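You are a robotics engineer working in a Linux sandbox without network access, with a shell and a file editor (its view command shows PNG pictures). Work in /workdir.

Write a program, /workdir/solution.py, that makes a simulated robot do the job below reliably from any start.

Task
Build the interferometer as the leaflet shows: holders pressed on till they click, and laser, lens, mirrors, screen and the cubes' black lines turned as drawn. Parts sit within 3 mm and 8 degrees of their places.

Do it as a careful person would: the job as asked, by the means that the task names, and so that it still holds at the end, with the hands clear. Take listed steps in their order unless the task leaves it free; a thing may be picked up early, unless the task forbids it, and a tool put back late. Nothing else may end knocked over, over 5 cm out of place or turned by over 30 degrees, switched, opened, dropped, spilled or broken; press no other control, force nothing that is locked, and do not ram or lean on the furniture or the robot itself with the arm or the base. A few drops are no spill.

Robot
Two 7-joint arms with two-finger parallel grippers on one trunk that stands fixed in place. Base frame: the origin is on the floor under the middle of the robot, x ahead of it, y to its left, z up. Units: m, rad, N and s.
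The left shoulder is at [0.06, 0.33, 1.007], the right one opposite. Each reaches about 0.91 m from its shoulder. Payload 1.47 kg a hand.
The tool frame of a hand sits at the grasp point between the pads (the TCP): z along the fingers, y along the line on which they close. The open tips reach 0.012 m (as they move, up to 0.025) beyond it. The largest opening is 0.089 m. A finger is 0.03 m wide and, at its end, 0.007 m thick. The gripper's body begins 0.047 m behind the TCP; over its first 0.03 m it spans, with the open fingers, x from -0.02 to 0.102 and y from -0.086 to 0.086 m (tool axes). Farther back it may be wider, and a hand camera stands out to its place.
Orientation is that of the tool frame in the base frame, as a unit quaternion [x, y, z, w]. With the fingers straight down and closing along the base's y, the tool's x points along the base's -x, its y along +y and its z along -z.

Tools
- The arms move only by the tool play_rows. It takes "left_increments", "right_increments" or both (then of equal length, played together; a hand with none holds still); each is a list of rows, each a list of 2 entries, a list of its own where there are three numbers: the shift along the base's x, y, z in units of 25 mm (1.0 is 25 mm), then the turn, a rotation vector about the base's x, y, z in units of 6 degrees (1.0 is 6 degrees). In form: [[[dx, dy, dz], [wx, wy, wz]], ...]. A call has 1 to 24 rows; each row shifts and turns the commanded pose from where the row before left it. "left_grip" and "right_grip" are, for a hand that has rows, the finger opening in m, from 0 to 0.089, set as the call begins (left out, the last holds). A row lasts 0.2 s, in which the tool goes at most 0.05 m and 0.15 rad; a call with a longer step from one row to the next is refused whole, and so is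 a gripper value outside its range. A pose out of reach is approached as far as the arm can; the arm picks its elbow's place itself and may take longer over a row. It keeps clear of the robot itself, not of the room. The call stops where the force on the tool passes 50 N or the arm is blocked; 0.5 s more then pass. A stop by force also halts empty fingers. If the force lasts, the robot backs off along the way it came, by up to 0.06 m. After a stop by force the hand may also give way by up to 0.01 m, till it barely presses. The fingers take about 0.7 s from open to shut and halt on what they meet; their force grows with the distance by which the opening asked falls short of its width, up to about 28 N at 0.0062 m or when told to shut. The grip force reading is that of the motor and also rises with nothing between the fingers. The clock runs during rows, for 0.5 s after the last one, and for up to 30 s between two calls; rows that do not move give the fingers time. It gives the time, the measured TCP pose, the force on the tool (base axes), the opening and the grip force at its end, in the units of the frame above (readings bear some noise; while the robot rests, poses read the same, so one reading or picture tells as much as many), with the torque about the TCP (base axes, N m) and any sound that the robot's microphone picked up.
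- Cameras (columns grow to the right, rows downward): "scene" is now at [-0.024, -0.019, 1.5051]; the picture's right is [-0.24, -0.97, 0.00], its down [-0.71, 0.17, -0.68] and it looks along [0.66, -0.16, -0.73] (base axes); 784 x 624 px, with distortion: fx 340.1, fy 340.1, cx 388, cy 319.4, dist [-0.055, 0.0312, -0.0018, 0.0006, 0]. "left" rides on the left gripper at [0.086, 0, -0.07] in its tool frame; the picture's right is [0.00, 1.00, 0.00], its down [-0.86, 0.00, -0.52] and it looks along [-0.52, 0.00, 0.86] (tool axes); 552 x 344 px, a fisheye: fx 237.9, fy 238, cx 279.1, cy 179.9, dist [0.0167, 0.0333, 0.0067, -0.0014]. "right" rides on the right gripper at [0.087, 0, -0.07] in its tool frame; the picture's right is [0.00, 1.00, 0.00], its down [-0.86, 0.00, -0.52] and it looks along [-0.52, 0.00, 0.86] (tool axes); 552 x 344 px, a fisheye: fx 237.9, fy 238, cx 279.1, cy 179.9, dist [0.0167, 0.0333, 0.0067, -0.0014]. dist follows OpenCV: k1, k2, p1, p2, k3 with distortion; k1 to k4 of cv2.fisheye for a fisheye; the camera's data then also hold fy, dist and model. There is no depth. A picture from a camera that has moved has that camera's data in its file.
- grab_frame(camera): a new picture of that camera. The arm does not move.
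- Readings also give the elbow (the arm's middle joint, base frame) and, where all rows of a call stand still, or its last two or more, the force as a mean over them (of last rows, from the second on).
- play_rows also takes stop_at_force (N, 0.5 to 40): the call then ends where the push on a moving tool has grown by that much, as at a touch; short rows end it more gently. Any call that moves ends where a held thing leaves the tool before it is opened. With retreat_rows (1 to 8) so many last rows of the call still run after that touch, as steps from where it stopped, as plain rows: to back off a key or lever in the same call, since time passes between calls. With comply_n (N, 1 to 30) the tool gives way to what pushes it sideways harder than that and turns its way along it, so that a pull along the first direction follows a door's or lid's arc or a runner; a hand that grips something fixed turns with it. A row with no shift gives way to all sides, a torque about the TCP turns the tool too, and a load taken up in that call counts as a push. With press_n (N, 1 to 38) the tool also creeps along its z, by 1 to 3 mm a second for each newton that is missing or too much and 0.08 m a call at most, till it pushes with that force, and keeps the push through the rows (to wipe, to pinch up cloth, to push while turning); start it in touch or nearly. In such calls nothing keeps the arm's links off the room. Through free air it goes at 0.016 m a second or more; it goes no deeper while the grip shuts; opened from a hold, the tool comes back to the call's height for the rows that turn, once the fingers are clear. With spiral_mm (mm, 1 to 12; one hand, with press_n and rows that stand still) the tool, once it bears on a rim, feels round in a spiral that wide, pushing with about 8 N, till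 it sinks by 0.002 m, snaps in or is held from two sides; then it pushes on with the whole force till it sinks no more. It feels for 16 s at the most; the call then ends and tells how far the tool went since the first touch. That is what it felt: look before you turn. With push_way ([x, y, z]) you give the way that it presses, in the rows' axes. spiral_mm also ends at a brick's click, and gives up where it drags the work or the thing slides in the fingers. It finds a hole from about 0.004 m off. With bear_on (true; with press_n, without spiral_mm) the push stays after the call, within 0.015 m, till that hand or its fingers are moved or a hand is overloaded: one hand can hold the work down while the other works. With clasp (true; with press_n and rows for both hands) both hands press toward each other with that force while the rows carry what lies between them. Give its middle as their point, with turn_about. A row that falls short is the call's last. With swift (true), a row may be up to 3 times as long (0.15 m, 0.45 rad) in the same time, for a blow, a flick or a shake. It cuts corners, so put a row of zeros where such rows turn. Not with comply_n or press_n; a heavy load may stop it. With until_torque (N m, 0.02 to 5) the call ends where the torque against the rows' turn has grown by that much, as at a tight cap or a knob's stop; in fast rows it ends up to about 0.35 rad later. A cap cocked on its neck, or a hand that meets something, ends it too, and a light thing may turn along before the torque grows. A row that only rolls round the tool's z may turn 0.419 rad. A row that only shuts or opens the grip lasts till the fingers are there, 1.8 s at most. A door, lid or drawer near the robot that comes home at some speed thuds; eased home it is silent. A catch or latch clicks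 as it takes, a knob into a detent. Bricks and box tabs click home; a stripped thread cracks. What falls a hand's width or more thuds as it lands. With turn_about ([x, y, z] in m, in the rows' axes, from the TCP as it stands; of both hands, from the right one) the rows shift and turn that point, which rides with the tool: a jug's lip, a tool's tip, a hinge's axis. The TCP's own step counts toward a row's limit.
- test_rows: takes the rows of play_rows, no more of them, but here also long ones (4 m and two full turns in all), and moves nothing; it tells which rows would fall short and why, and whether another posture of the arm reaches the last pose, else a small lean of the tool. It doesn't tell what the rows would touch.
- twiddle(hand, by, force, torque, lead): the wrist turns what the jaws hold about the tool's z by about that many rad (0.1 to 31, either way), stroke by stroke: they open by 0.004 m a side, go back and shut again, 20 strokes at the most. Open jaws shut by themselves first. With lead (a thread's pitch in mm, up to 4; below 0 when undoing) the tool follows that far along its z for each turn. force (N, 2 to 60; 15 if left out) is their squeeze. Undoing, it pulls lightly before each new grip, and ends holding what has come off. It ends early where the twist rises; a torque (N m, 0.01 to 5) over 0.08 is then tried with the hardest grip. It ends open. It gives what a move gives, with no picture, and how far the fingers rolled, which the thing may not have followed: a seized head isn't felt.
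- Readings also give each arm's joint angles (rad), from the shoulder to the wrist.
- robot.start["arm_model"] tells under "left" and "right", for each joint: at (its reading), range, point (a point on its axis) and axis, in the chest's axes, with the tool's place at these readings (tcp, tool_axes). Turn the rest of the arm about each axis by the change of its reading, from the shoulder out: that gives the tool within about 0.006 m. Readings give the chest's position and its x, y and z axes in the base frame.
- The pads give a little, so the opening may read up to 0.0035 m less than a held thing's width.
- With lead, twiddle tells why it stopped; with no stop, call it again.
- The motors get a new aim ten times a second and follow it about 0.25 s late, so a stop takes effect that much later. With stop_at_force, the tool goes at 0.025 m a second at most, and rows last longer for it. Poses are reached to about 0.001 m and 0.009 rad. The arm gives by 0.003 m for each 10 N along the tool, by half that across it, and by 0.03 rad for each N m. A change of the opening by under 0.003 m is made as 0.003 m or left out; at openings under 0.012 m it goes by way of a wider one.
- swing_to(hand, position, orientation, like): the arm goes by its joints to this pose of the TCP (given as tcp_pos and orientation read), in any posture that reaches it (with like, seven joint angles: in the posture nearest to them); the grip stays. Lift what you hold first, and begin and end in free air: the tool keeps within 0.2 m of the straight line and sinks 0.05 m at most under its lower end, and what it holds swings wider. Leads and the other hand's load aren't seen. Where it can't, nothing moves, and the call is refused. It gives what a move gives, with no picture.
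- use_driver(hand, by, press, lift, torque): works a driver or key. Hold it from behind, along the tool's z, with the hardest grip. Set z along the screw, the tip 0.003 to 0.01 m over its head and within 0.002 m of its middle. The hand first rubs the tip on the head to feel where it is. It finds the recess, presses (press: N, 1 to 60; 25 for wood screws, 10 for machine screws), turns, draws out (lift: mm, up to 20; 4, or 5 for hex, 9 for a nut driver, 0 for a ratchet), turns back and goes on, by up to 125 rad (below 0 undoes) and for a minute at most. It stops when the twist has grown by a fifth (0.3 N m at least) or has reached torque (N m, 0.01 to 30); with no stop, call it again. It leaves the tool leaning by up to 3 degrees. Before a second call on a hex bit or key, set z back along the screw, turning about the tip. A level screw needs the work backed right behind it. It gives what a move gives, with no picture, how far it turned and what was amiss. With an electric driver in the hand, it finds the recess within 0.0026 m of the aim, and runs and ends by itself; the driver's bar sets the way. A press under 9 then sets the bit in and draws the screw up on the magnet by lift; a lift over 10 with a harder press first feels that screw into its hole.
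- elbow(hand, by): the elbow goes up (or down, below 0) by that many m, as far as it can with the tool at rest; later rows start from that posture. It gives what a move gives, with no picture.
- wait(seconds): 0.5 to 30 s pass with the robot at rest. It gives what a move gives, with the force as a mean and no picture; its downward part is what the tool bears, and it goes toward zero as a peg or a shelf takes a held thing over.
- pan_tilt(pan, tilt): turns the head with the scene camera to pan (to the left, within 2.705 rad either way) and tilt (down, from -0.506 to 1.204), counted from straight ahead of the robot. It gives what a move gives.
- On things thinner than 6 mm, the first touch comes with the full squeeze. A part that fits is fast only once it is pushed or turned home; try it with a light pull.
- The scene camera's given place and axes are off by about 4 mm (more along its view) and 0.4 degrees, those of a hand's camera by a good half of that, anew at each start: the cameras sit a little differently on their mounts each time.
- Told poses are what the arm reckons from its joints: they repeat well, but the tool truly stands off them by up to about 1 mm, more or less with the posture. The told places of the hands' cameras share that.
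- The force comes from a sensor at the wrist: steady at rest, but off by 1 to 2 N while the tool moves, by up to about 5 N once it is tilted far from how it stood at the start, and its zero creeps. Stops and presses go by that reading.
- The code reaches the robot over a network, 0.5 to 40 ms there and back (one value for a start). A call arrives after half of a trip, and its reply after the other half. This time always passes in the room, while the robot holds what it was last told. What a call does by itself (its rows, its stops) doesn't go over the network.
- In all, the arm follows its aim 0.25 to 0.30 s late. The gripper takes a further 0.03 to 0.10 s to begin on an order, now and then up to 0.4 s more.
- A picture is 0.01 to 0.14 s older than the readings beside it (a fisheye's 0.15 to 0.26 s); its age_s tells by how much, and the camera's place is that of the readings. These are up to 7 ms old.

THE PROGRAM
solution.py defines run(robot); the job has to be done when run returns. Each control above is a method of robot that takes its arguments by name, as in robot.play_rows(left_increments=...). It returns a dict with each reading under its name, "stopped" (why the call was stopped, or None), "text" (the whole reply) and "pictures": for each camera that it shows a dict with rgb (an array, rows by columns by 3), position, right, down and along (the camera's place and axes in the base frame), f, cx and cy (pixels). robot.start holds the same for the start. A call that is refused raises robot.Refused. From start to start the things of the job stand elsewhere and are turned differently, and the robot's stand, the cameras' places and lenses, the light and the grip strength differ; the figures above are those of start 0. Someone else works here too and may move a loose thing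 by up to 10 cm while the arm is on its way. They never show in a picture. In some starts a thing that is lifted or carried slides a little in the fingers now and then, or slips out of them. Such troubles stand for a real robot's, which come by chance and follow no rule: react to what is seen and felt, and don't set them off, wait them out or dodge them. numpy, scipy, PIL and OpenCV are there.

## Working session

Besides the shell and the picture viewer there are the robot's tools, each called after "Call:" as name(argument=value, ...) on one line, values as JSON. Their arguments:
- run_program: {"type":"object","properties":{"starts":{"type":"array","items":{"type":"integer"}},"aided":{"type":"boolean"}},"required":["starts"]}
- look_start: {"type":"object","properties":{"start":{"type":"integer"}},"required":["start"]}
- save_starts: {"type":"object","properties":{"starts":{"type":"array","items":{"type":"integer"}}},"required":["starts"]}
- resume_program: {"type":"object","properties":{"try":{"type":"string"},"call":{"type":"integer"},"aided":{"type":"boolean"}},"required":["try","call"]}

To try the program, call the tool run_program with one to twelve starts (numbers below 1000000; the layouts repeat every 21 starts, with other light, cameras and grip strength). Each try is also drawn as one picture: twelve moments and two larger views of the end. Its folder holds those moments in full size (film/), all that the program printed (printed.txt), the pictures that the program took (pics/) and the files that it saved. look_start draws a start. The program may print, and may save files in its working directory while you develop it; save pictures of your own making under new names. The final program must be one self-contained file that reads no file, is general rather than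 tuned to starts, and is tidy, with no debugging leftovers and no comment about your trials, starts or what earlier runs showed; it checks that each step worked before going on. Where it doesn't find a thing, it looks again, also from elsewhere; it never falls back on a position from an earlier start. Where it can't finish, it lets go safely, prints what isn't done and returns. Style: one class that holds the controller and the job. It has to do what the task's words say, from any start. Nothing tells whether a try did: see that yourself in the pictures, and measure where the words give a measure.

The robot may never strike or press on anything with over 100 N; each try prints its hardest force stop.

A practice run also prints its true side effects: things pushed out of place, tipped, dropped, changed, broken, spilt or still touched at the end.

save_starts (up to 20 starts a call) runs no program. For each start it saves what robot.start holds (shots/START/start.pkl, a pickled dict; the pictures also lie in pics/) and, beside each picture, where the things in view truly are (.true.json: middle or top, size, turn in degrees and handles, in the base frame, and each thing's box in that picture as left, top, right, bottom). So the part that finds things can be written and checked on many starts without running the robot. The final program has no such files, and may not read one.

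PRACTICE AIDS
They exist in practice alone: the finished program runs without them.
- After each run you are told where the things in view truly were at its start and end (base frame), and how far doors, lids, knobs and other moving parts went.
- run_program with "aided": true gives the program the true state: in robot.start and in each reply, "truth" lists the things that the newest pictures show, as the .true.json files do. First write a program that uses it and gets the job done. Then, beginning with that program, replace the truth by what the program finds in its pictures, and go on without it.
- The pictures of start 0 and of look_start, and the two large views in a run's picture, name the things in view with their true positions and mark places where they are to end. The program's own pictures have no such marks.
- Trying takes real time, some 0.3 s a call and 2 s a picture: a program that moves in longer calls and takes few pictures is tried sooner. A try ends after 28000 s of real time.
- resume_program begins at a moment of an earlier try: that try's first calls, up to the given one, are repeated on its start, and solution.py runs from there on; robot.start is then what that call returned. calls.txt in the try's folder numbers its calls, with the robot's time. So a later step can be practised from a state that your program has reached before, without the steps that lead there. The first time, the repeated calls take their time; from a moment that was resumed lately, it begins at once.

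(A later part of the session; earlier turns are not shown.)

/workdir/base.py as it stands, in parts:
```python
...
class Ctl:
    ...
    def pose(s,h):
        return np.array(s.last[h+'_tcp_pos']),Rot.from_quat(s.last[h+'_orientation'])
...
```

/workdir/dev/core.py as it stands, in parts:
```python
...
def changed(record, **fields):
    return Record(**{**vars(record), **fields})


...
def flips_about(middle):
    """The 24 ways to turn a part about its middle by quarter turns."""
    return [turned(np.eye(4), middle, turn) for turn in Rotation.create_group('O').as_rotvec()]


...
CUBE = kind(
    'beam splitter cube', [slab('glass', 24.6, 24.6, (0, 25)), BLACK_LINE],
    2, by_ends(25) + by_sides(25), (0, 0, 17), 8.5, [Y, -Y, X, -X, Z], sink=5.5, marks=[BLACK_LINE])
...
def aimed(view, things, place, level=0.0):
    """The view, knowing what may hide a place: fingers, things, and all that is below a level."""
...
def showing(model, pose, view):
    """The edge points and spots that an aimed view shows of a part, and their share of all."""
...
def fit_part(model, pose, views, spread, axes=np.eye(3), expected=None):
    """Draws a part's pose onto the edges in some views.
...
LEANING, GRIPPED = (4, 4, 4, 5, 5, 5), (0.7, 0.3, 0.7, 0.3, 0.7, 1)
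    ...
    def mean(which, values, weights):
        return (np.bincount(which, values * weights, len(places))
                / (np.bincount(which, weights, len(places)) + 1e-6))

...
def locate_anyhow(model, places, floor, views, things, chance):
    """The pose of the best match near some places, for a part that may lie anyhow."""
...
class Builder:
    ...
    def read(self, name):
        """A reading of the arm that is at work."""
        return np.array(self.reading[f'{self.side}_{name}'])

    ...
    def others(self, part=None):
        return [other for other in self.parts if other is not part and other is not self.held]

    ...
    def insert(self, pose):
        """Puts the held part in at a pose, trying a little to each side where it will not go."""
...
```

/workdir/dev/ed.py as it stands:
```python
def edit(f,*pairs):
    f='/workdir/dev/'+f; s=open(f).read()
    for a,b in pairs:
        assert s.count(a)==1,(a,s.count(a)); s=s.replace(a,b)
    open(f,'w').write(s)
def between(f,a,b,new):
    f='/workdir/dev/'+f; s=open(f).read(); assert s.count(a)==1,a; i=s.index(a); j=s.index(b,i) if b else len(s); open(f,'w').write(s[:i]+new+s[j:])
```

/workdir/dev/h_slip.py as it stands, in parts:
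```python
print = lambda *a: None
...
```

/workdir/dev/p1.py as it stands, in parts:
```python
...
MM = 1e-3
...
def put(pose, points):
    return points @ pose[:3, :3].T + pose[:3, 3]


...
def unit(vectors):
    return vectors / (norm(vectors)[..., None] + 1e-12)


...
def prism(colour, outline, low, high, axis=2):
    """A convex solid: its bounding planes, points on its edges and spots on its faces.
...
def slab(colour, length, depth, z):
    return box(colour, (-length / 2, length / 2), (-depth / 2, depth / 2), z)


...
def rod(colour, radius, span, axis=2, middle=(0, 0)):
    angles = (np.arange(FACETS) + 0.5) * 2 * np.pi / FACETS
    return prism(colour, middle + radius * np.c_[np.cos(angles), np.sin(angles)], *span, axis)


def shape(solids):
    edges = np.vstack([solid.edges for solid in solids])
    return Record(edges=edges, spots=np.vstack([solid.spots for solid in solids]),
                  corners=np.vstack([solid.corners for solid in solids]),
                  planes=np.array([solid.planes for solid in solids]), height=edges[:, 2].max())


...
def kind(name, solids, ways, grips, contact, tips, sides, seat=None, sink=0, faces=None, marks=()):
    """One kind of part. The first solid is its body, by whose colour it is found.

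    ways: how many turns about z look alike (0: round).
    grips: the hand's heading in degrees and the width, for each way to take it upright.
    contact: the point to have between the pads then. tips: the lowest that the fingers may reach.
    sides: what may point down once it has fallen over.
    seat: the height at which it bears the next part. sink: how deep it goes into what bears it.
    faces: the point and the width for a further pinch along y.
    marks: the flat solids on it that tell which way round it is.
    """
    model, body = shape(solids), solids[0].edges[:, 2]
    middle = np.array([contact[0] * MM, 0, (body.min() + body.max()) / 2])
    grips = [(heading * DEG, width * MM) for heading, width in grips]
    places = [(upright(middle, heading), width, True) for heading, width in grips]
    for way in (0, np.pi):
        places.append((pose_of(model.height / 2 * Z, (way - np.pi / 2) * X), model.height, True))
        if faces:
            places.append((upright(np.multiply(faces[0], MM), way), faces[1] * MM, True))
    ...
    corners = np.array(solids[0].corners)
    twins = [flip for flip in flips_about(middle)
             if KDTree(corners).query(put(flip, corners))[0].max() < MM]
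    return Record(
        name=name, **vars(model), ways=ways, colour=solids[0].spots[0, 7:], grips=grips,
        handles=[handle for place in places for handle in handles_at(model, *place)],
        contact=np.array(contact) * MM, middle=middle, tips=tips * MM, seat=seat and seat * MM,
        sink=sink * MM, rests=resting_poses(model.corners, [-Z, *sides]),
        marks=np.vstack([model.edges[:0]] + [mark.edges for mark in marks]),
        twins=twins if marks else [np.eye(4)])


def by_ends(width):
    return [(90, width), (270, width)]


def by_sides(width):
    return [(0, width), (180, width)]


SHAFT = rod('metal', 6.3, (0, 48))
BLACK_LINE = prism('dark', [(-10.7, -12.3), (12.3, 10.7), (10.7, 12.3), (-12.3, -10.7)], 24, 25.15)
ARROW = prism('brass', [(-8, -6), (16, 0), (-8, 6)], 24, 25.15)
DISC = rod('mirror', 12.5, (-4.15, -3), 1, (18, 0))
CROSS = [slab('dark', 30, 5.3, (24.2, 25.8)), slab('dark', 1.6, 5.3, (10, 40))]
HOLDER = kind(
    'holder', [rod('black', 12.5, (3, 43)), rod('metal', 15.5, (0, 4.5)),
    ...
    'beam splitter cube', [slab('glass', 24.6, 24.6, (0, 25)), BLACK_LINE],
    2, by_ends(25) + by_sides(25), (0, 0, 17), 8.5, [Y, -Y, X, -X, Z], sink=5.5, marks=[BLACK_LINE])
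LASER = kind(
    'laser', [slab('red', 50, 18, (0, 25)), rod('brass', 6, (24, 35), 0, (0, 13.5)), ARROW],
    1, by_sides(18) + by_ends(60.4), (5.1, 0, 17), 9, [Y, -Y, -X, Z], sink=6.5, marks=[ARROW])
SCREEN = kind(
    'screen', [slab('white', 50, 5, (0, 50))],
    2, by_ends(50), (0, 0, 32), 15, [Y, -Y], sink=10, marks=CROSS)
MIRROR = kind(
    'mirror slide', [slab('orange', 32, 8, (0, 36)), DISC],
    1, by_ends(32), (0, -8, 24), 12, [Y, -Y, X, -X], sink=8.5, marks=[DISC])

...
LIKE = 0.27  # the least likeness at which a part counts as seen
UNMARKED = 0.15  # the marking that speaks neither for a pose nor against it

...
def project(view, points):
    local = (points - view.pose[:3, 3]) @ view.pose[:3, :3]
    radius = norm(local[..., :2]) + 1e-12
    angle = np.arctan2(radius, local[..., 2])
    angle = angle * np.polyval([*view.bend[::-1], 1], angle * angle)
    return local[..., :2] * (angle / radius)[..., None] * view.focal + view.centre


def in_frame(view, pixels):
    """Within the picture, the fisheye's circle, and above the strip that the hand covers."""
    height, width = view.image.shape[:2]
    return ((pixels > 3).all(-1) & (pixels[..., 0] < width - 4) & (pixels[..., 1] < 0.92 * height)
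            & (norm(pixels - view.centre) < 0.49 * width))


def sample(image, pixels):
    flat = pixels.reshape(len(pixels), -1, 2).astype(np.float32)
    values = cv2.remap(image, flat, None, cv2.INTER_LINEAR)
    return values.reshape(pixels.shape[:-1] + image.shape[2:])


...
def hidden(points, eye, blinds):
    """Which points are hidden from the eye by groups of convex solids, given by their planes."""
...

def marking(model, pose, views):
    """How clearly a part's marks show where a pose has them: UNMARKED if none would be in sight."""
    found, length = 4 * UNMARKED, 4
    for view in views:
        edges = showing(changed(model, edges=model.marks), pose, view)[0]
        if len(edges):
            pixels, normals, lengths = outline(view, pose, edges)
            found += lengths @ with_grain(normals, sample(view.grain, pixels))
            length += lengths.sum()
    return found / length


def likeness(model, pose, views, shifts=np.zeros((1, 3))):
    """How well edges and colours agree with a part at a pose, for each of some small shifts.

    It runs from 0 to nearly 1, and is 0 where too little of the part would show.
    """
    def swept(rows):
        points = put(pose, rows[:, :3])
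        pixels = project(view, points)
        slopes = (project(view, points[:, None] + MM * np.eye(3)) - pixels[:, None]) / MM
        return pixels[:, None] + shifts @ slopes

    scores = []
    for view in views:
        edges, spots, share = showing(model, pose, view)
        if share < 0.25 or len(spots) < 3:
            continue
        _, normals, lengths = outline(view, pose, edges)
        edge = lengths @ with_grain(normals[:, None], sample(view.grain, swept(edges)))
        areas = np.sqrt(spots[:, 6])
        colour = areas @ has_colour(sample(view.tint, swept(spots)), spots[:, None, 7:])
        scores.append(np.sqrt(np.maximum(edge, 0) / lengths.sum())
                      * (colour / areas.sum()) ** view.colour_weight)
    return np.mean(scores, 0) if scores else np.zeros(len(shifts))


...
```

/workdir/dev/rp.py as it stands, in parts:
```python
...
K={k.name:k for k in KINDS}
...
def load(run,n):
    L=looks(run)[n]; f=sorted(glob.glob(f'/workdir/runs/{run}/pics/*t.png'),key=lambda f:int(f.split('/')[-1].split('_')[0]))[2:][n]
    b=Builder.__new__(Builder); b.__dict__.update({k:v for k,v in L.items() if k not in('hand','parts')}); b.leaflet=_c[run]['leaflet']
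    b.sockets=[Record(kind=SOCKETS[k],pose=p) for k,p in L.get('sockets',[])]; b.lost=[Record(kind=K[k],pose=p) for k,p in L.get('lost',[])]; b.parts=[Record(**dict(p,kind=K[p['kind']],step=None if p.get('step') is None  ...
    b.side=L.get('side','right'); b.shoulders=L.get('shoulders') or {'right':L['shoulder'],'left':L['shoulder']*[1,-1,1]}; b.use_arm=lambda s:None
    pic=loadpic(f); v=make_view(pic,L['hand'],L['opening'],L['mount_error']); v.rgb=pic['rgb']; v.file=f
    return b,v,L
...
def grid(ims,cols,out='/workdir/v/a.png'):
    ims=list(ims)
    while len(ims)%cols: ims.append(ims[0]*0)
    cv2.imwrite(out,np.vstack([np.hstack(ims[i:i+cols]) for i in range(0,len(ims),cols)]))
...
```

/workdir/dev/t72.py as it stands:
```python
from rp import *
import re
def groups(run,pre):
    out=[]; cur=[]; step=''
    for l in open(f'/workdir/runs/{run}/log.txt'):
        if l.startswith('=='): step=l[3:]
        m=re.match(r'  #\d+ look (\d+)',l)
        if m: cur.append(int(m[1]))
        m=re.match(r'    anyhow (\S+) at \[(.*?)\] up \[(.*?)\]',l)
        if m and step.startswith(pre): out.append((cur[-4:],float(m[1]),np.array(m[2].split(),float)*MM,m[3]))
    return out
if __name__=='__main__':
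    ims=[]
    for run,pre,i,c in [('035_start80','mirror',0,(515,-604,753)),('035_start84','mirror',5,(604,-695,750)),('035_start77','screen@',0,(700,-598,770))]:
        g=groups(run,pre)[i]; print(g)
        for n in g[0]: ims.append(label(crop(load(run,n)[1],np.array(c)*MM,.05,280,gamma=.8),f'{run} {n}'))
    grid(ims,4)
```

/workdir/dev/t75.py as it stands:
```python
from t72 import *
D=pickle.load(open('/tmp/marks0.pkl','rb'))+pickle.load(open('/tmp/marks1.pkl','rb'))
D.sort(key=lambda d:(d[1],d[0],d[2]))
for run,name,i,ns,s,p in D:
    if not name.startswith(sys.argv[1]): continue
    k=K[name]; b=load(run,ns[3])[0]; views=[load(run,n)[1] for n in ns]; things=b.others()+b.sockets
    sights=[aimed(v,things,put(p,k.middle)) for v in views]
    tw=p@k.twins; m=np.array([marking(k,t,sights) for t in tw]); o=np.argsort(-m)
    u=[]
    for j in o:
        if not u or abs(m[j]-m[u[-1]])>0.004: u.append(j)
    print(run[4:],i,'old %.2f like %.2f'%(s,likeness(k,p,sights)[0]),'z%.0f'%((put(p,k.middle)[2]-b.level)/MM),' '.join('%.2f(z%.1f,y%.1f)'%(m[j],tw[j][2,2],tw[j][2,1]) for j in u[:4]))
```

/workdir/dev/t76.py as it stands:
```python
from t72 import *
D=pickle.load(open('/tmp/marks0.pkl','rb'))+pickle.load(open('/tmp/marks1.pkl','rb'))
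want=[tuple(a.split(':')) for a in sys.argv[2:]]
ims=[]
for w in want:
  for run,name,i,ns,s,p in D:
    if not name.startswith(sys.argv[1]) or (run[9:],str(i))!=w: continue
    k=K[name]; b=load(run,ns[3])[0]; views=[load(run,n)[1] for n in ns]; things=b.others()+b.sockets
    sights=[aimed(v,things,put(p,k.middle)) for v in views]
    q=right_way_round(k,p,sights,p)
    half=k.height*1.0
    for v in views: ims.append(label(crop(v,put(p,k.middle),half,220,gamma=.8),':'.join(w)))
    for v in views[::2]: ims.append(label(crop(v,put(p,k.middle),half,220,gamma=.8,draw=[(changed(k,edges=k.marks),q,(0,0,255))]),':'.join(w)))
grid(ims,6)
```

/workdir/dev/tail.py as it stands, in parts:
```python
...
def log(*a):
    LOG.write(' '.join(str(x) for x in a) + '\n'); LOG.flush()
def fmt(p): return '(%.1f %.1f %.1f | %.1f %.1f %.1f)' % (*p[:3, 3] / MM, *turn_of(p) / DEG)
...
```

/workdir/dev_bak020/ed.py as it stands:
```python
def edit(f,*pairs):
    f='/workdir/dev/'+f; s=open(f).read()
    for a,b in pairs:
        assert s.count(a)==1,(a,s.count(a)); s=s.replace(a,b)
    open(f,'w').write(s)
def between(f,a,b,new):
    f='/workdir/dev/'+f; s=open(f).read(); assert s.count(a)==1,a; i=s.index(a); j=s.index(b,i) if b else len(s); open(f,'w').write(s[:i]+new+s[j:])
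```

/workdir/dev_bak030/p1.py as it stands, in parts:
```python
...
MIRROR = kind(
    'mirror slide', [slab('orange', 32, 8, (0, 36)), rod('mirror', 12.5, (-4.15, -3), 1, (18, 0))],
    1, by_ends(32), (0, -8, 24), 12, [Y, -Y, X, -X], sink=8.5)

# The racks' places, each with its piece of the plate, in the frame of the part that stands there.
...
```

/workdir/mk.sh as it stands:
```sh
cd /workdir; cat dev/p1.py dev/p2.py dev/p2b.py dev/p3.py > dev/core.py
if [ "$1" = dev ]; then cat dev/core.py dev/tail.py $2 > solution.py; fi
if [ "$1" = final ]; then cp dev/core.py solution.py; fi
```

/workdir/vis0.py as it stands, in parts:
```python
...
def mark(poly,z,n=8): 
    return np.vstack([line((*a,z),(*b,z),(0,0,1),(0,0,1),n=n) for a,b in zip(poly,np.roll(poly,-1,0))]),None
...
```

View /workdir/v/a.png

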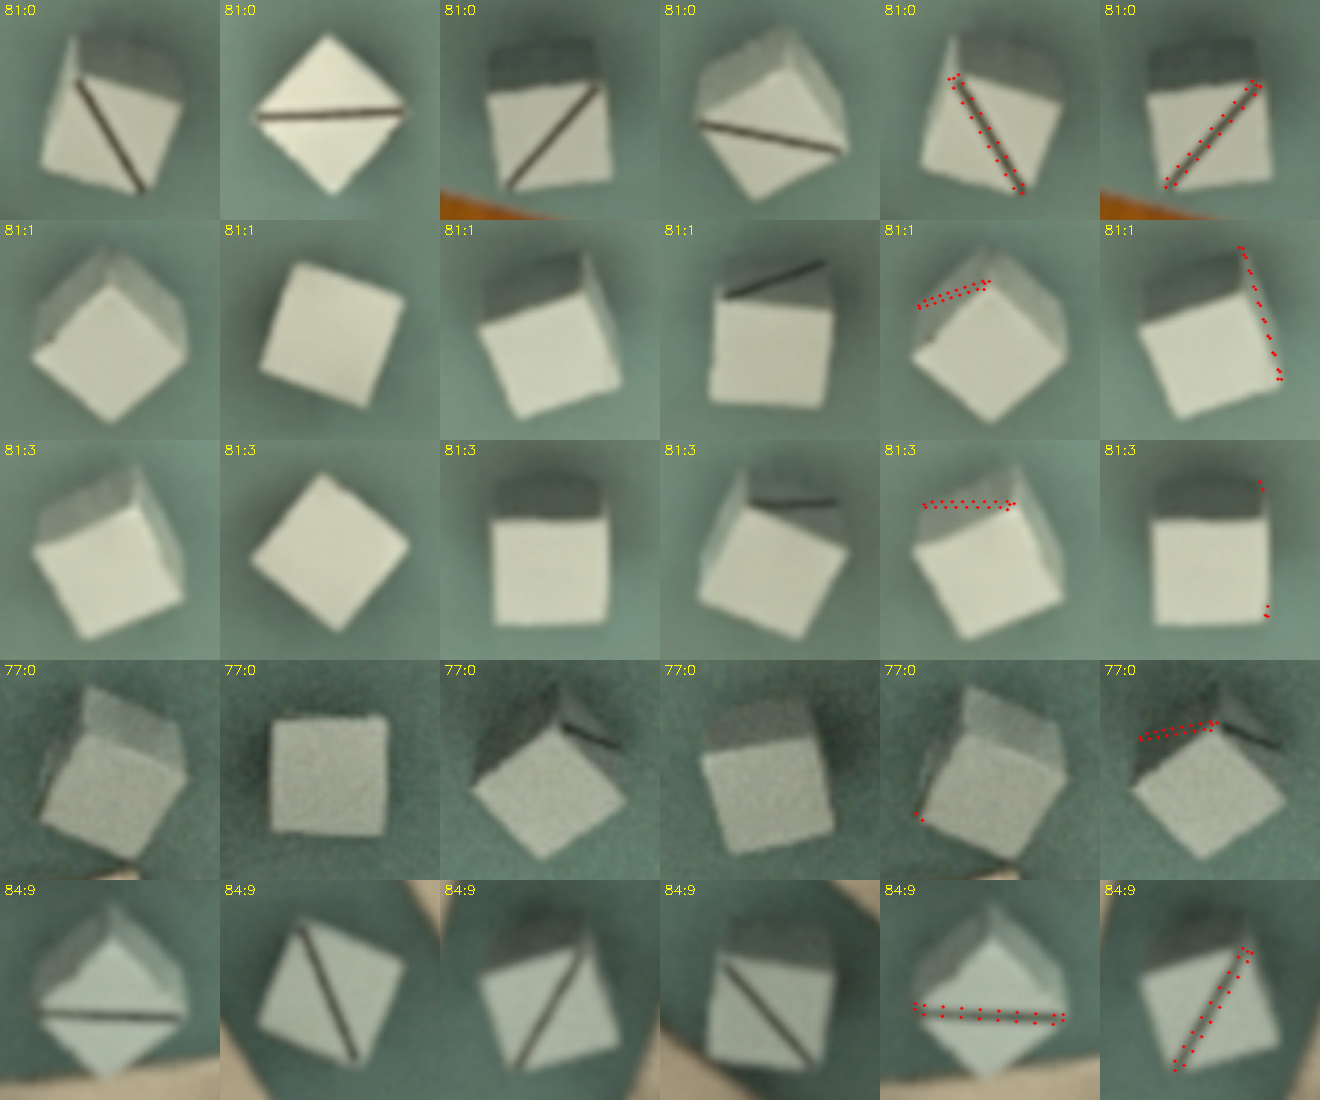

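```bash
cd /workdir && cat > /tmp/e1.py <<'EOF'
import sys; sys.path.insert(0,'/workdir/dev')
from ed import *
edit('p1.py',
("""def shape(solids):""",
'''def stripe(start, end, aside):
    """Points along a line on a face: each with those to either side, and the face's normal."""
    normal = unit(np.cross(np.subtract(end, start), aside))
    return [[*(point + np.outer([0, 1, -1], aside)) * MM, normal]
            for point in np.linspace(start, end, 7)]


def shape(solids):'''),
("    marks: the flat solids on it that tell which way round it is.\n","    marks: the stripes on it that tell which way round it is.\n"),
("""        marks=np.vstack([model.edges[:0]] + [mark.edges for mark in marks]),
        twins=twins if marks else [np.eye(4)])""","""        marks=np.reshape(marks, (-1, 4, 3)), twins=twins if marks else [np.eye(4)])"""),
("""BLACK_LINE = prism('dark', [(-10.7, -12.3), (12.3, 10.7), (10.7, 12.3), (-12.3, -10.7)], 24, 25.15)
ARROW = prism('brass', [(-8, -6), (16, 0), (-8, 6)], 24, 25.15)
DISC = rod('mirror', 12.5, (-4.15, -3), 1, (18, 0))
CROSS = [slab('dark', 30, 5.3, (24.2, 25.8)), slab('dark', 1.6, 5.3, (10, 40))]
""","""BLACK_LINE = prism('dark', [(-10.7, -12.3), (12.3, 10.7), (10.7, 12.3), (-12.3, -10.7)], 24, 25.15)
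CROSSES = [point for way in (1, -1) for x, z in ((1, 0), (0, 1), (-1, 0), (0, -1))
           for point in stripe((5 * x, -2.7 * way, 25 + 5 * z), (13 * x, -2.7 * way, 25 + 13 * z),
                               (-3 * z * way, 0, 3 * x * way))]
"""),
("""(0, 0, 17), 8.5, [Y, -Y, X, -X, Z], sink=5.5, marks=[BLACK_LINE])""",
"""(0, 0, 17), 8.5, [Y, -Y, X, -X, Z], sink=5.5,
    marks=stripe((-6, -6, 25.2), (6, 6, 25.2), (-3.5, 3.5, 0)))"""),
("""rod('brass', 6, (24, 35), 0, (0, 13.5)), ARROW],
    1, by_sides(18) + by_ends(60.4), (5.1, 0, 17), 9, [Y, -Y, -X, Z], sink=6.5, marks=[ARROW])""",
"""rod('brass', 6, (24, 35), 0, (0, 13.5)),
              prism('brass', [(-8, -6), (16, 0), (-8, 6)], 24, 25.15)],
    1, by_sides(18) + by_ends(60.4), (5.1, 0, 17), 9, [Y, -Y, -X, Z], sink=6.5,
    marks=stripe((-2, 0, 25.2), (8, 0, 25.2), (0, 6.5, 0)))"""),
("marks=CROSS)","marks=CROSSES)"),
("""[slab('orange', 32, 8, (0, 36)), DISC],
    1, by_ends(32), (0, -8, 24), 12, [Y, -Y, X, -X], sink=8.5, marks=[DISC])""",
"""[slab('orange', 32, 8, (0, 36)), rod('mirror', 12.5, (-4.15, -3), 1, (18, 0))],
    1, by_ends(32), (0, -8, 24), 12, [Y, -Y, X, -X], sink=8.5,
    marks=stripe((-1, -4.2, 17), (1, -4.2, 19), (-12, 0, 12)))"""),
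("UNMARKED = 0.15 ","UNMARKED = 0.3 "),
)
between('p1.py','def marking(model, pose, views):','def likeness(','''def marking(model, pose, views):
    """How clearly a part's marks show where a pose has them, from 0 to 1."""
    found, weight = UNMARKED * 0.3, 0.3
    points, normals = put(pose, model.marks[:, :3]), model.marks[:, 3] @ pose[:3, :3].T
    for view in views if len(points) else ():
        eye, pixels = view.pose[:3, 3], project(view, points)
        weights = (np.maximum((unit(eye - points[:, 0]) * normals).sum(1) - 0.2, 0)
                   * in_frame(view, pixels).all(1) * ~hidden(points[:, 0], eye, view.blinds))
        on, one, other = np.log(sample(view.image, pixels) + 6).transpose(1, 0, 2)
        found += weights @ np.sqrt(np.clip(((one - on) * (other - on)).mean(1) / 0.2 ** 2, 0, 1))
        weight += weights.sum()
    return found / weight


''')
EOF
python3 /tmp/e1.py && sh mk.sh && export OMP_NUM_THREADS=1 OPENBLAS_NUM_THREADS=1; cd dev; for k in beam laser mirror screen; do echo $k; python3 t75.py $k | cut -c6-100; done
```

```text
beam
77 0 old 0.73 like 0.73 z13 0.73(z-0.0,y-1.0) 0.30(z-1.0,y-0.0) 0.17(z-0.0,y0.0) 0.14(z0.0,y0.0
77 1 old 0.67 like 0.67 z13 0.99(z1.0,y0.0) 0.30(z-1.0,y0.0) 0.09(z0.0,y1.0) 0.09(z0.0,y0.0)
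77 2 old 0.68 like 0.68 z13 0.99(z1.0,y-0.0) 0.30(z-1.0,y0.0) 0.19(z-0.0,y-0.0) 0.19(z0.0,y-1.0
77 3 old 0.76 like 0.76 z13 0.87(z-0.0,y0.0) 0.30(z-1.0,y-0.0) 0.14(z-0.0,y0.0) 0.13(z-0.0,y-1.
77 4 old 0.69 like 0.69 z12 0.86(z-0.0,y-1.0) 0.30(z-1.0,y-0.0) 0.18(z0.0,y0.0) 0.16(z0.0,y-1.0
77 5 old 0.70 like 0.70 z13 0.75(z-0.0,y0.0) 0.30(z-1.0,y-0.0) 0.18(z0.0,y-1.0) 0.17(z-0.0,y-1.
77 6 old 0.68 like 0.68 z13 0.60(z-0.0,y-0.0) 0.30(z-1.0,y-0.0) 0.18(z0.0,y-1.0) 0.15(z0.0,y0.0
77 7 old 0.70 like 0.70 z13 0.30(z-1.0,y0.0) 0.22(z0.0,y1.0) 0.21(z0.0,y0.0) 0.19(z0.0,y-1.0)
77 8 old 0.71 like 0.71 z13 0.88(z0.0,y-0.0) 0.30(z-0.0,y-0.0) 0.24(z0.0,y1.0) 0.15(z-0.0,y1.0)
77 9 old 0.56 like 0.56 z18 0.99(z1.0,y0.0) 0.30(z-1.0,y0.0) 0.17(z-0.0,y-0.0) 0.13(z0.0,y0.0)
77 10 old 0.70 like 0.70 z13 0.99(z1.0,y0.0) 0.30(z-1.0,y0.0) 0.24(z-0.0,y-1.0) 0.22(z-0.0,y-0.
77 11 old 0.73 like 0.73 z13 0.72(z-0.0,y-0.0) 0.30(z-1.0,y0.0) 0.14(z-0.0,y1.0) 0.13(z-0.0,y1.
77 12 old 0.73 like 0.73 z13 0.30(z-1.0,y0.0) 0.21(z0.0,y-1.0) 0.14(z0.0,y0.0) 0.13(z0.0,y-1.0)
77 13 old 0.31 like 0.31 z12 0.87(z-0.0,y-1.0) 0.30(z-0.0,y-0.0) 0.24(z0.0,y1.0) 0.22(z1.0,y0.0
77 25 old 0.35 like 0.35 z13 0.68(z-0.0,y-1.0) 0.39(z0.0,y0.0) 0.37(z0.0,y1.0) 0.30(z-1.0,y0.0)
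79 0 old 0.72 like 0.72 z13 0.73(z-0.0,y1.0) 0.30(z-1.0,y-0.0) 0.18(z-0.0,y0.0) 0.17(z-0.0,y-1.
79 1 old 0.70 like 0.70 z13 0.82(z0.0,y0.0) 0.30(z-1.0,y-0.0) 0.11(z0.0,y-1.0) 0.10(z0.0,y0.0)
79 2 old 0.73 like 0.73 z13 0.87(z0.0,y-1.0) 0.30(z-1.0,y0.0) 0.17(z-0.0,y1.0) 0.16(z-0.0,y0.0)
79 3 old 0.29 like 0.30 z13 0.30(z-0.2,y0.0) 0.24(z0.0,y0.2) 0.23(z1.0,y-0.0) 0.22(z-0.0,y1.0)
79 10 old 0.28 like 0.50 z80 0.30(z0.6,y0.7) 0.19(z0.7,y0.6) 0.15(z0.7,y0.3) 0.14(z0.3,y-0.7)
79 16 old 0.74 like 0.74 z13 0.30(z-1.0,y-0.0) 0.13(z-0.0,y-1.0) 0.10(z-0.0,y0.0) 0.08(z0.0,y-0
79 17 old 0.74 like 0.74 z13 0.84(z0.0,y-0.0) 0.30(z-1.0,y-0.0) 0.22(z-0.0,y0.0) 0.20(z-0.0,y1.
79 18 old 0.72 like 0.76 z13 0.30(z-1.0,y0.0) 0.10(z-0.0,y-0.0) 0.09(z-0.0,y1.0) 0.07(z-0.0,y0.
81 0 old 0.67 like 0.67 z13 0.99(z1.0,y0.0) 0.30(z-1.0,y-0.0) 0.11(z0.0,y-1.0) 0.10(z0.0,y1.0)
81 1 old 0.73 like 0.72 z13 0.89(z0.0,y-1.0) 0.30(z-1.0,y-0.0) 0.16(z-0.0,y0.0) 0.14(z-0.0,y-0.
81 2 old 0.70 like 0.70 z13 0.99(z1.0,y0.0) 0.30(z-1.0,y0.0) 0.25(z0.0,y1.0) 0.24(z0.0,y-0.0)
81 3 old 0.71 like 0.71 z13 0.86(z0.0,y-1.0) 0.30(z0.0,y-1.0) 0.12(z-0.0,y0.0) 0.11(z-0.0,y-1.0
81 4 old 0.68 like 0.67 z13 0.99(z1.0,y-0.0) 0.30(z-1.0,y-0.0) 0.10(z-0.0,y-0.0) 0.09(z0.0,y-0.
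81 5 old 0.73 like 0.73 z13 0.36(z-0.0,y1.0) 0.30(z-1.0,y-0.0) 0.28(z-0.0,y0.0) 0.14(z0.0,y1.0)
81 6 old 0.65 like 0.65 z13 0.99(z1.0,y0.0) 0.30(z-1.0,y0.0) 0.29(z0.0,y1.0) 0.28(z0.0,y-0.0)
81 7 old 0.67 like 0.67 z12 0.99(z1.0,y0.0) 0.30(z-1.0,y-0.0) 0.11(z0.0,y0.0) 0.10(z-0.0,y1.0)
81 8 old 0.72 like 0.72 z13 0.30(z-1.0,y-0.0) 0.28(z-0.0,y-1.0) 0.27(z-0.0,y0.0) 0.12(z-0.0,y1.
81 9 old 0.66 like 0.66 z13 0.99(z1.0,y0.0) 0.30(z-1.0,y-0.0) 0.10(z-0.0,y-1.0) 0.08(z-0.0,y0.0
84 0 old 0.62 like 0.62 z30 0.77(z0.0,y1.0) 0.31(z-0.0,y0.0) 0.30(z-1.0,y0.0) 0.18(z-0.0,y-1.0)
84 1 old 0.61 like 0.61 z30 0.85(z0.0,y1.0) 0.30(z-1.0,y0.0) 0.23(z-0.0,y-0.0) 0.21(z0.0,y0.0)
84 2 old 0.58 like 0.58 z30 0.58(z-0.0,y1.0) 0.30(z-1.0,y-0.0) 0.25(z0.0,y0.0) 0.20(z0.0,y-1.0)
84 3 old 0.59 like 0.59 z30 0.89(z0.0,y1.0) 0.30(z-1.0,y-0.0) 0.20(z0.0,y-0.0) 0.19(z-0.0,y-1.0
84 4 old 0.61 like 0.61 z30 0.85(z0.0,y1.0) 0.30(z-1.0,y-0.0) 0.18(z-0.0,y-1.0) 0.16(z0.0,y-0.0
84 5 old 0.59 like 0.59 z30 0.40(z-0.0,y-1.0) 0.30(z-0.0,y0.0) 0.27(z-0.0,y-1.0) 0.16(z-0.0,y0.
84 6 old 0.59 like 0.60 z30 0.69(z0.0,y1.0) 0.30(z-1.0,y0.0) 0.26(z0.0,y-0.0) 0.23(z0.0,y-0.0)
84 7 old 0.62 like 0.62 z13 0.99(z1.0,y0.0) 0.30(z-1.0,y-0.0) 0.13(z0.0,y1.0) 0.11(z-0.0,y1.0)
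84 8 old 0.67 like 0.67 z13 0.99(z1.0,y0.0) 0.30(z-1.0,y0.0) 0.12(z-0.0,y0.0) 0.08(z-0.0,y-1.0)
84 9 old 0.70 like 0.66 z14 0.99(z1.0,y0.0) 0.30(z-1.0,y-0.0) 0.18(z0.0,y-0.0) 0.15(z0.0,y-1.0)
84 10 old 0.74 like 0.74 z12 0.81(z0.0,y-0.0) 0.30(z-1.0,y-0.0) 0.29(z-0.0,y-1.0) 0.29(z-0.0,y0
84 11 old 0.75 like 0.75 z13 0.30(z-1.0,y-0.0) 0.28(z0.0,y-1.0) 0.27(z0.0,y0.0) 0.12(z-0.0,y-1.
laser
79 0 old 0.62 like 0.61 z9 0.08(z0.1,y1.0) 0.06(z-0.1,y-1.0)
79 1 old 0.64 like 0.64 z13 0.99(z1.0,y0.0) 0.30(z-1.0,y-0.0)
81 0 old 0.60 like 0.60 z9 0.10(z0.0,y-1.0) 0.08(z-0.0,y1.0)
81 1 old 0.64 like 0.64 z9 0.07(z0.0,y1.0) 0.06(z-0.0,y-1.0)
81 2 old 0.69 like 0.69 z12 0.99(z1.0,y0.0) 0.30(z-1.0,y-0.0)
84 0 old 0.47 like 0.47 z14 0.30(z-0.2,y-1.0) 0.23(z0.2,y1.0)
84 1 old 0.66 like 0.52 z12 0.30(z-1.0,y0.1) 0.22(z1.0,y-0.1)
84 2 old 0.56 like 0.56 z30 0.84(z-0.0,y0.0) 0.37(z0.0,y-0.0)
84 3 old 0.65 like 0.65 z12 0.99(z1.0,y0.0) 0.30(z-1.0,y-0.0)
mirror
76 0 old 0.78 like 0.77 z18 0.92(z-1.0,y-0.0) 0.19(z-1.0,y0.0)
78 0 old 0.83 like 0.83 z6 0.99(z-0.1,y-1.0) 0.30(z-0.1,y1.0)
78 1 old 0.82 like 0.82 z6 0.99(z-0.1,y-1.0) 0.30(z-0.1,y1.0)
78 2 old 0.78 like 0.78 z18 0.89(z-1.0,y-0.0) 0.07(z-1.0,y0.0)
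80 0 old 0.26 like 0.32 z14 0.17(z0.0,y0.0) 0.10(z-0.0,y-0.0)
80 100 old 0.00 like 0.65 z14 0.99(z-0.0,y-1.0) 0.30(z0.0,y1.0)
81 0 old 0.57 like 0.74 z14 0.31(z-0.4,y-0.9) 0.30(z-0.4,y0.9)
81 1 old 0.73 like 0.68 z18 0.70(z-1.0,y0.1) 0.33(z-1.0,y-0.1)
84 0 old 0.74 like 0.75 z4 0.30(z-0.0,y1.0) 0.16(z0.0,y-1.0)
84 1 old 0.79 like 0.79 z4 0.30(z-0.0,y1.0) 0.25(z0.0,y-1.0)
84 2 old 0.75 like 0.74 z4 0.99(z-0.0,y-1.0) 0.30(z-0.0,y1.0)
84 3 old 0.78 like 0.77 z5 0.99(z0.0,y-1.0) 0.30(z-0.0,y1.0)
84 4 old 0.74 like 0.75 z5 0.99(z0.0,y-1.0) 0.30(z-0.0,y1.0)
84 5 old 0.34 like 0.68 z30 0.99(z-0.0,y-1.0) 0.30(z-0.0,y1.0)
84 10 old 0.31 like 0.25 z28 0.30(z-0.2,y-0.4) 0.04(z0.2,y0.4)
84 12 old 0.67 like 0.66 z18 0.82(z1.0,y-0.0) 0.75(z-1.0,y0.0)
screen
76 0 old 0.47 like 0.74 z11 0.96(z-0.4,y0.9)
76 1 old 0.52 like 0.77 z26 0.68(z-1.0,y0.0)
77 0 old 0.00 like 0.71 z30 0.65(z-0.0,y0.3)
77 7 old 0.31 like 0.67 z15 0.04(z0.0,y-1.0)
77 8 old 0.32 like 0.63 z33 0.26(z-0.8,y-0.3)
77 24 old 0.31 like 0.68 z15 0.03(z-0.0,y1.0)
77 29 old 0.31 like 0.62 z23 0.30(z-0.5,y-0.7)
77 40 old 0.37 like 0.71 z30 0.79(z0.0,y-0.3)
77 41 old 0.64 like 0.83 z2 0.94(z-0.0,y-1.0)
77 42 old 0.62 like 0.83 z3 0.92(z-0.0,y-1.0)
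77 43 old 0.63 like 0.83 z3 0.95(z0.0,y1.0)
77 44 old 0.60 like 0.81 z3 0.90(z0.0,y1.0)
77 45 old 0.60 like 0.81 z3 0.95(z-0.0,y-1.0)
78 0 old 0.51 like 0.82 z13 0.87(z-0.2,y-1.0)
78 1 old 0.48 like 0.79 z12 0.84(z-0.2,y-1.0)
78 2 old 0.69 like 0.86 z3 0.89(z-0.0,y-1.0)
78 3 old 0.68 like 0.86 z3 0.88(z-0.0,y1.0)
78 4 old 0.67 like 0.85 z3 0.88(z0.0,y-1.0)
78 5 old 0.67 like 0.85 z3 0.89(z0.0,y1.0)
78 6 old 0.63 like 0.83 z3 0.91(z-0.0,y1.0)
78 7 old 0.45 like 0.73 z25 0.62(z-1.0,y-0.0)
79 0 old 0.63 like 0.83 z2 0.78(z-0.0,y1.0)
79 1 old 0.70 like 0.87 z2 0.78(z0.0,y-1.0)
79 2 old 0.69 like 0.86 z2 0.83(z-0.0,y-1.0)
79 16 old 0.30 like 0.62 z27 0.03(z-0.3,y0.5)
79 38 old 0.33 like 0.72 z10 0.03(z0.0,y0.9)
79 52 old 0.36 like 0.68 z15 0.04(z-0.0,y1.0)
79 70 old 0.31 like 0.66 z50 0.33(z0.5,y0.2)
79 72 old 0.30 like 0.63 z40 0.13(z-1.0,y0.2)
79 74 old 0.30 like 0.62 z19 0.05(z0.6,y0.8)
79 80 old 0.45 like 0.72 z9 0.03(z0.1,y1.0)
81 0 old 0.32 like 0.80 z12 0.84(z-0.2,y-1.0)
81 1 old 0.35 like 0.76 z12 0.75(z0.2,y1.0)
81 2 old 0.41 like 0.81 z12 0.85(z-0.2,y1.0)
81 3 old 0.61 like 0.82 z3 0.90(z-0.0,y-1.0)
81 4 old 0.56 like 0.79 z25 0.20(z-1.0,y0.0)
```

```bash
cd /workdir/dev; python3 t76.py laser 79:0 81:0 81:1 84:0 84:1
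```

```text
Traceback (most recent call last):
  File "/workdir/dev/t76.py", line 13, in <module>
    for v in views[::2]: ims.append(label(crop(v,put(p,k.middle),half,220,gamma=.8,draw=[(changed(k,edges=k.marks),q,(0,0,255))]),':'.join(w)))
                                          ~~~~^^^^^^^^^^^^^^^^^^^^^^^^^^^^^^^^^^^^^^^^^^^^^^^^^^^^^^^^^^^^^^^^^^^^^^^^^^^^^^^^^^^
  File "/workdir/dev/rp.py", line 21, in crop
    e=showing(model,pose,aimed(v,[],centre))[0]; Q=put(pose,e[:,:3])-v.pose[:3,3]; Q=Q*(norm(centre-v.pose[:3,3])/(Q@a))[:,None]
      ~~~~~~~^^^^^^^^^^^^^^^^^^^^^^^^^^^^^^^
  File "/workdir/dev/core.py", line 500, in showing
    one, other = (((eye - edges[:, :3]) * edges[:, i:i + 3]).sum(1) > 0 for i in (6, 9))
    ^^^^^^^^^^
  File "/workdir/dev/core.py", line 500, in <genexpr>
    one, other = (((eye - edges[:, :3]) * edges[:, i:i + 3]).sum(1) > 0 for i in (6, 9))
                   ~~~~~~~~~~~~~~~~~~~~~^~~~~~~~~~~~~~~~~~~
ValueError: operands could not be broadcast together with shapes (7,3,3) (7,0,3) 
```

View /workdir/v/a.png

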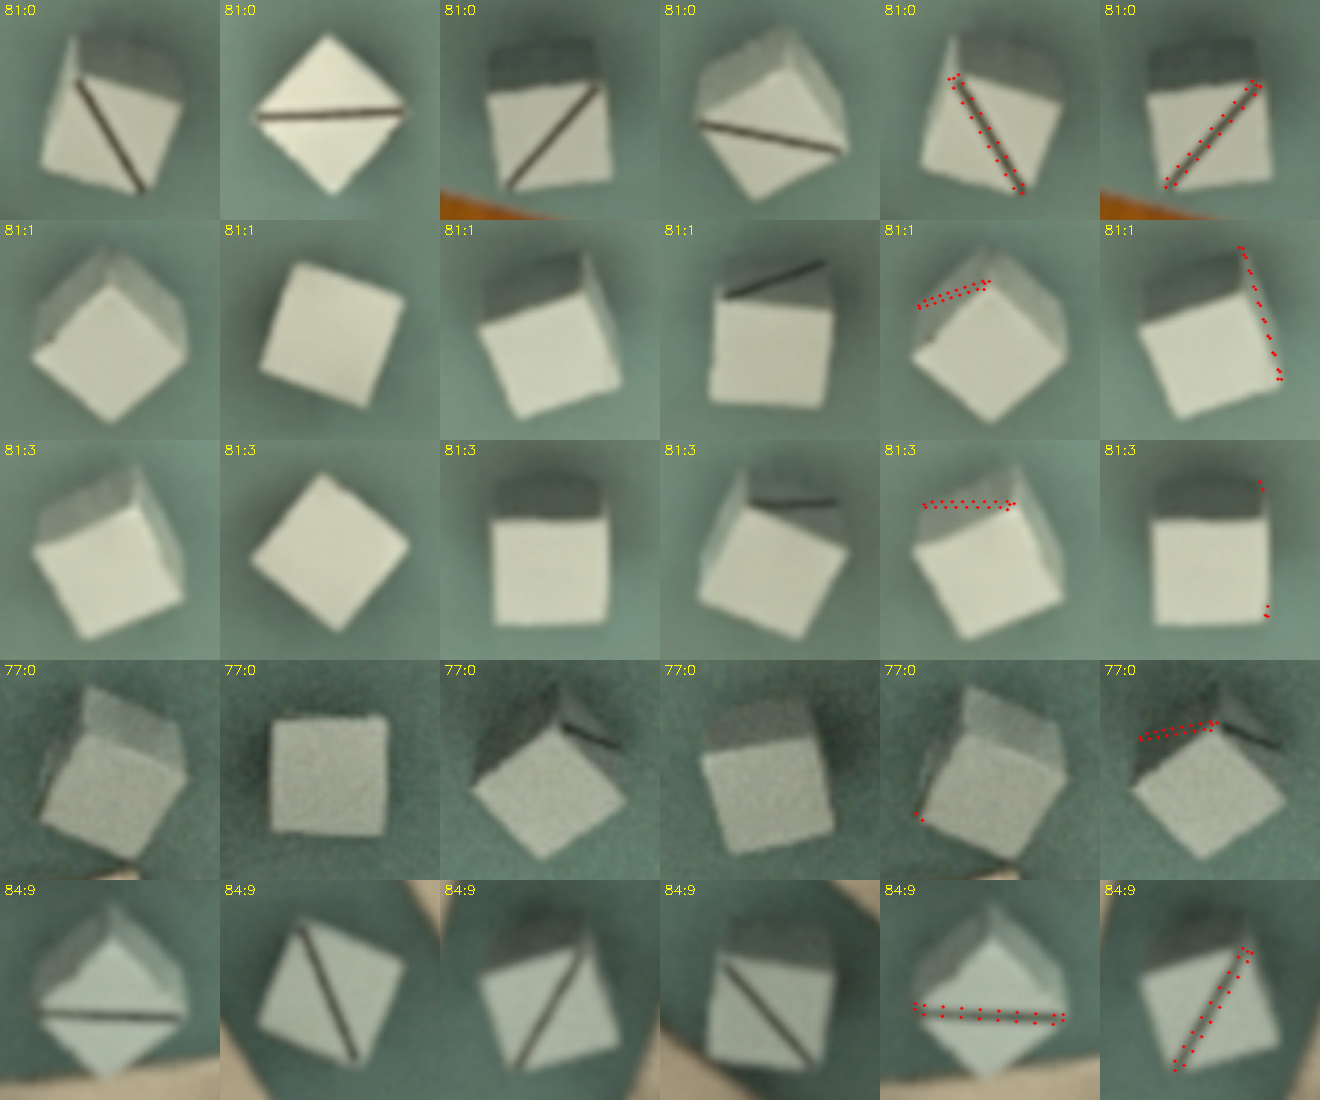

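```bash
cd /workdir/dev; python3 - <<'EOF'
s=open('rp.py').read()
s=s.replace("e=showing(model,pose,aimed(v,[],centre))[0];","e=model if isinstance(model,np.ndarray) else showing(model,pose,aimed(v,[],centre))[0];")
open('rp.py','w').write(s)
s=open('t76.py').read()
s=s.replace("changed(k,edges=k.marks)","k.marks[:,:3].reshape(-1,3)").replace("half=k.height*1.0","half=.038 if k is not CUBE else .025").replace("views[::2]","views").replace("grid(ims,6)","grid(ims,8)").replace("220","180")
open('t76.py','w').write(s)
EOF
python3 t76.py laser 79:0 81:0 81:1 84:0 84:1
```

```text
(no output)
```

View /workdir/v/a.png

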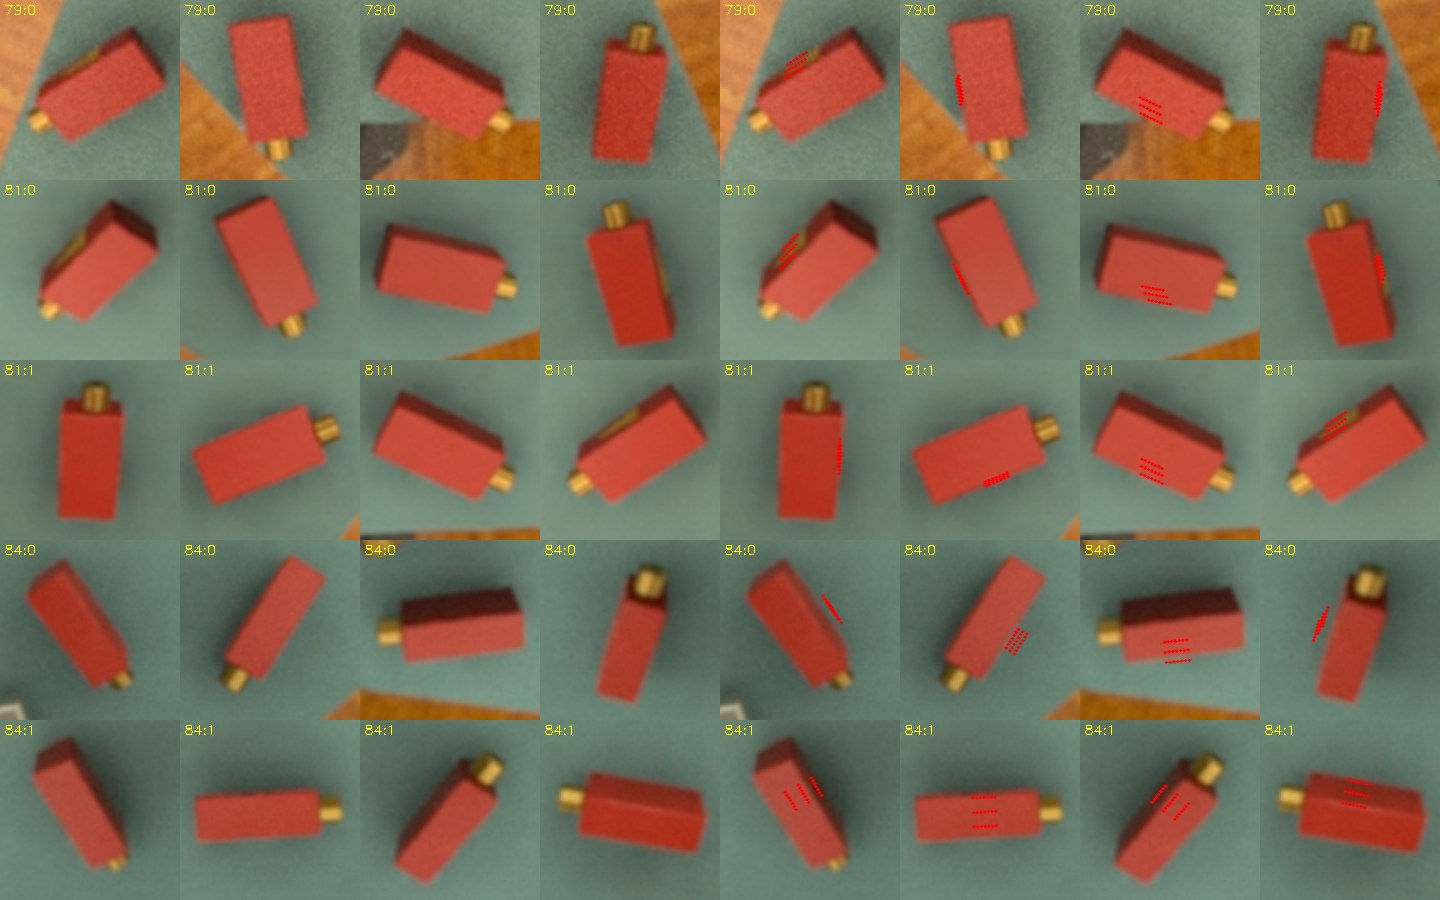

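```bash
cd /workdir && python3 - <<'EOF'
import sys; sys.path.insert(0,'/workdir/dev')
from ed import *
edit('p1.py',("marks=stripe((-2, 0, 25.2), (8, 0, 25.2), (0, 6.5, 0)))","marks=stripe((1, 1.5, 25.2), (1, -1.5, 25.2), (18, 0, 0)))"))
EOF
sh mk.sh; export OMP_NUM_THREADS=1 OPENBLAS_NUM_THREADS=1; cd dev; python3 t75.py laser; cat > t77.py <<'EOF'
from t72 import *
import core
run,pre,i=sys.argv[1],sys.argv[2],int(sys.argv[3]); k=next(K[n] for n in K if (n+'@').startswith(pre))
ns,s,c,up=groups(run,pre)[i]; print(s,c,up)
b=load(run,ns[3])[0]; views=[load(run,n)[1] for n in ns]; things=b.others()+b.sockets
sights=[aimed(v,things,c) for v in views]
for seed in range(3):
    p=locate_anyhow(k,np.array([c]),b.level,views,things,np.random.default_rng(seed))
    print(fmt(p),p[2,:3].round(2),likeness(k,p,sights))
for q in p@flips_about(k.middle):
    if abs(q[2,0])>.5 or q[:3,0]@p[:3,0]<.5: continue
    f=fit_part(k,q,sights,LEANING); print(q[2,:3].round(2),likeness(k,q,sights).round(2),'->',f[2,:3].round(2),likeness(k,f,sights).round(2), (put(f,k.middle)[2]-b.level).round(4))
EOF
python3 t77.py 035_start84 laser@ 0; python3 t77.py 035_start84 laser@ 1
```

```text
start79 0 old 0.62 like 0.61 z9 0.82(z0.1,y1.0) 0.06(z-0.1,y-1.0)
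start79 1 old 0.64 like 0.64 z13 0.99(z1.0,y0.0) 0.30(z-1.0,y-0.0)
start81 0 old 0.60 like 0.60 z9 0.81(z-0.0,y1.0) 0.10(z0.0,y-1.0)
start81 1 old 0.64 like 0.64 z9 0.84(z0.0,y1.0) 0.06(z-0.0,y-1.0)
start81 2 old 0.69 like 0.69 z12 0.99(z1.0,y0.0) 0.30(z-1.0,y-0.0)
start84 0 old 0.47 like 0.47 z14 0.30(z-0.2,y-1.0) 0.14(z0.2,y1.0)
start84 1 old 0.66 like 0.52 z12 0.30(z-1.0,y0.1) 0.06(z1.0,y-0.1)
start84 2 old 0.56 like 0.56 z30 0.84(z-0.0,y0.0) 0.04(z0.0,y-0.0)
start84 3 old 0.65 like 0.65 z12 0.99(z1.0,y0.0) 0.30(z-1.0,y-0.0)
0.47 [ 0.53  -0.384  0.754] -0.03 0.98 0.19
(547.8 -383.9 754.6 | -61.5 -81.8 83.8) [-0.04 -1.   -0.  ] [0.46394474]
(519.4 -392.7 751.6 | 52.2 72.8 85.9) [-0.03  0.98  0.19] [0.4581155]
(519.3 -392.7 751.9 | 52.6 73.1 86.1) [-0.03  0.98  0.18] [0.45325138]
[-0.03 -0.98 -0.18] [0.43] -> [-0.   -0.99 -0.17] [0.42] 0.0143
[-0.03  0.98  0.18] [0.45] -> [0.   0.99 0.17] [0.45] 0.0141
[-0.03  0.18 -0.98] [0.41] -> [-0.01  0.19 -0.98] [0.46] 0.0125
[-0.03 -0.18  0.98] [0.31] -> [-0.   -0.19  0.98] [0.33] 0.0125
0.66 [ 0.605 -0.473  0.752] -0.00 0.01 -1.00
(602.7 -468.9 764.8 | 153.4 -93.0 -0.5) [ 0.    0.01 -1.  ] [0.65803051]
(603.5 -468.6 765.3 | 152.0 -93.6 -3.2) [-0.02  0.04 -1.  ] [0.63859449]
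(602.6 -468.9 764.7 | 153.5 -93.1 -0.8) [-0.    0.01 -1.  ] [0.65913691]
[-0.   -0.01  1.  ] [0.49] -> [-0.01 -0.02  1.  ] [0.48] 0.0118
[-0.    0.01 -1.  ] [0.66] -> [-0.    0.01 -1.  ] [0.66] 0.0122
[-0.   -1.   -0.01] [0.37] -> [-0.06 -0.97 -0.22] [0.47] 0.0128
[-0.    1.    0.01] [0.35] -> [-0.07  0.98  0.21] [0.42] 0.0118
```

```bash
cd /workdir/dev; export OMP_NUM_THREADS=1 OPENBLAS_NUM_THREADS=1; python3 t76.py mirror 84:12 81:0 81:1 84:1; cp ../v/a.png ../v/b.png; python3 t76.py screen 81:4 78:7 77:8 79:70; python3 -c "
import cv2,numpy as np
cv2.imwrite('/workdir/v/a.png',cv2.resize(np.vstack([cv2.imread('/workdir/v/b.png'),cv2.imread('/workdir/v/a.png')]),None,fx=.85,fy=.85,interpolation=cv2.INTER_AREA))"
```

```text
(no output)
```

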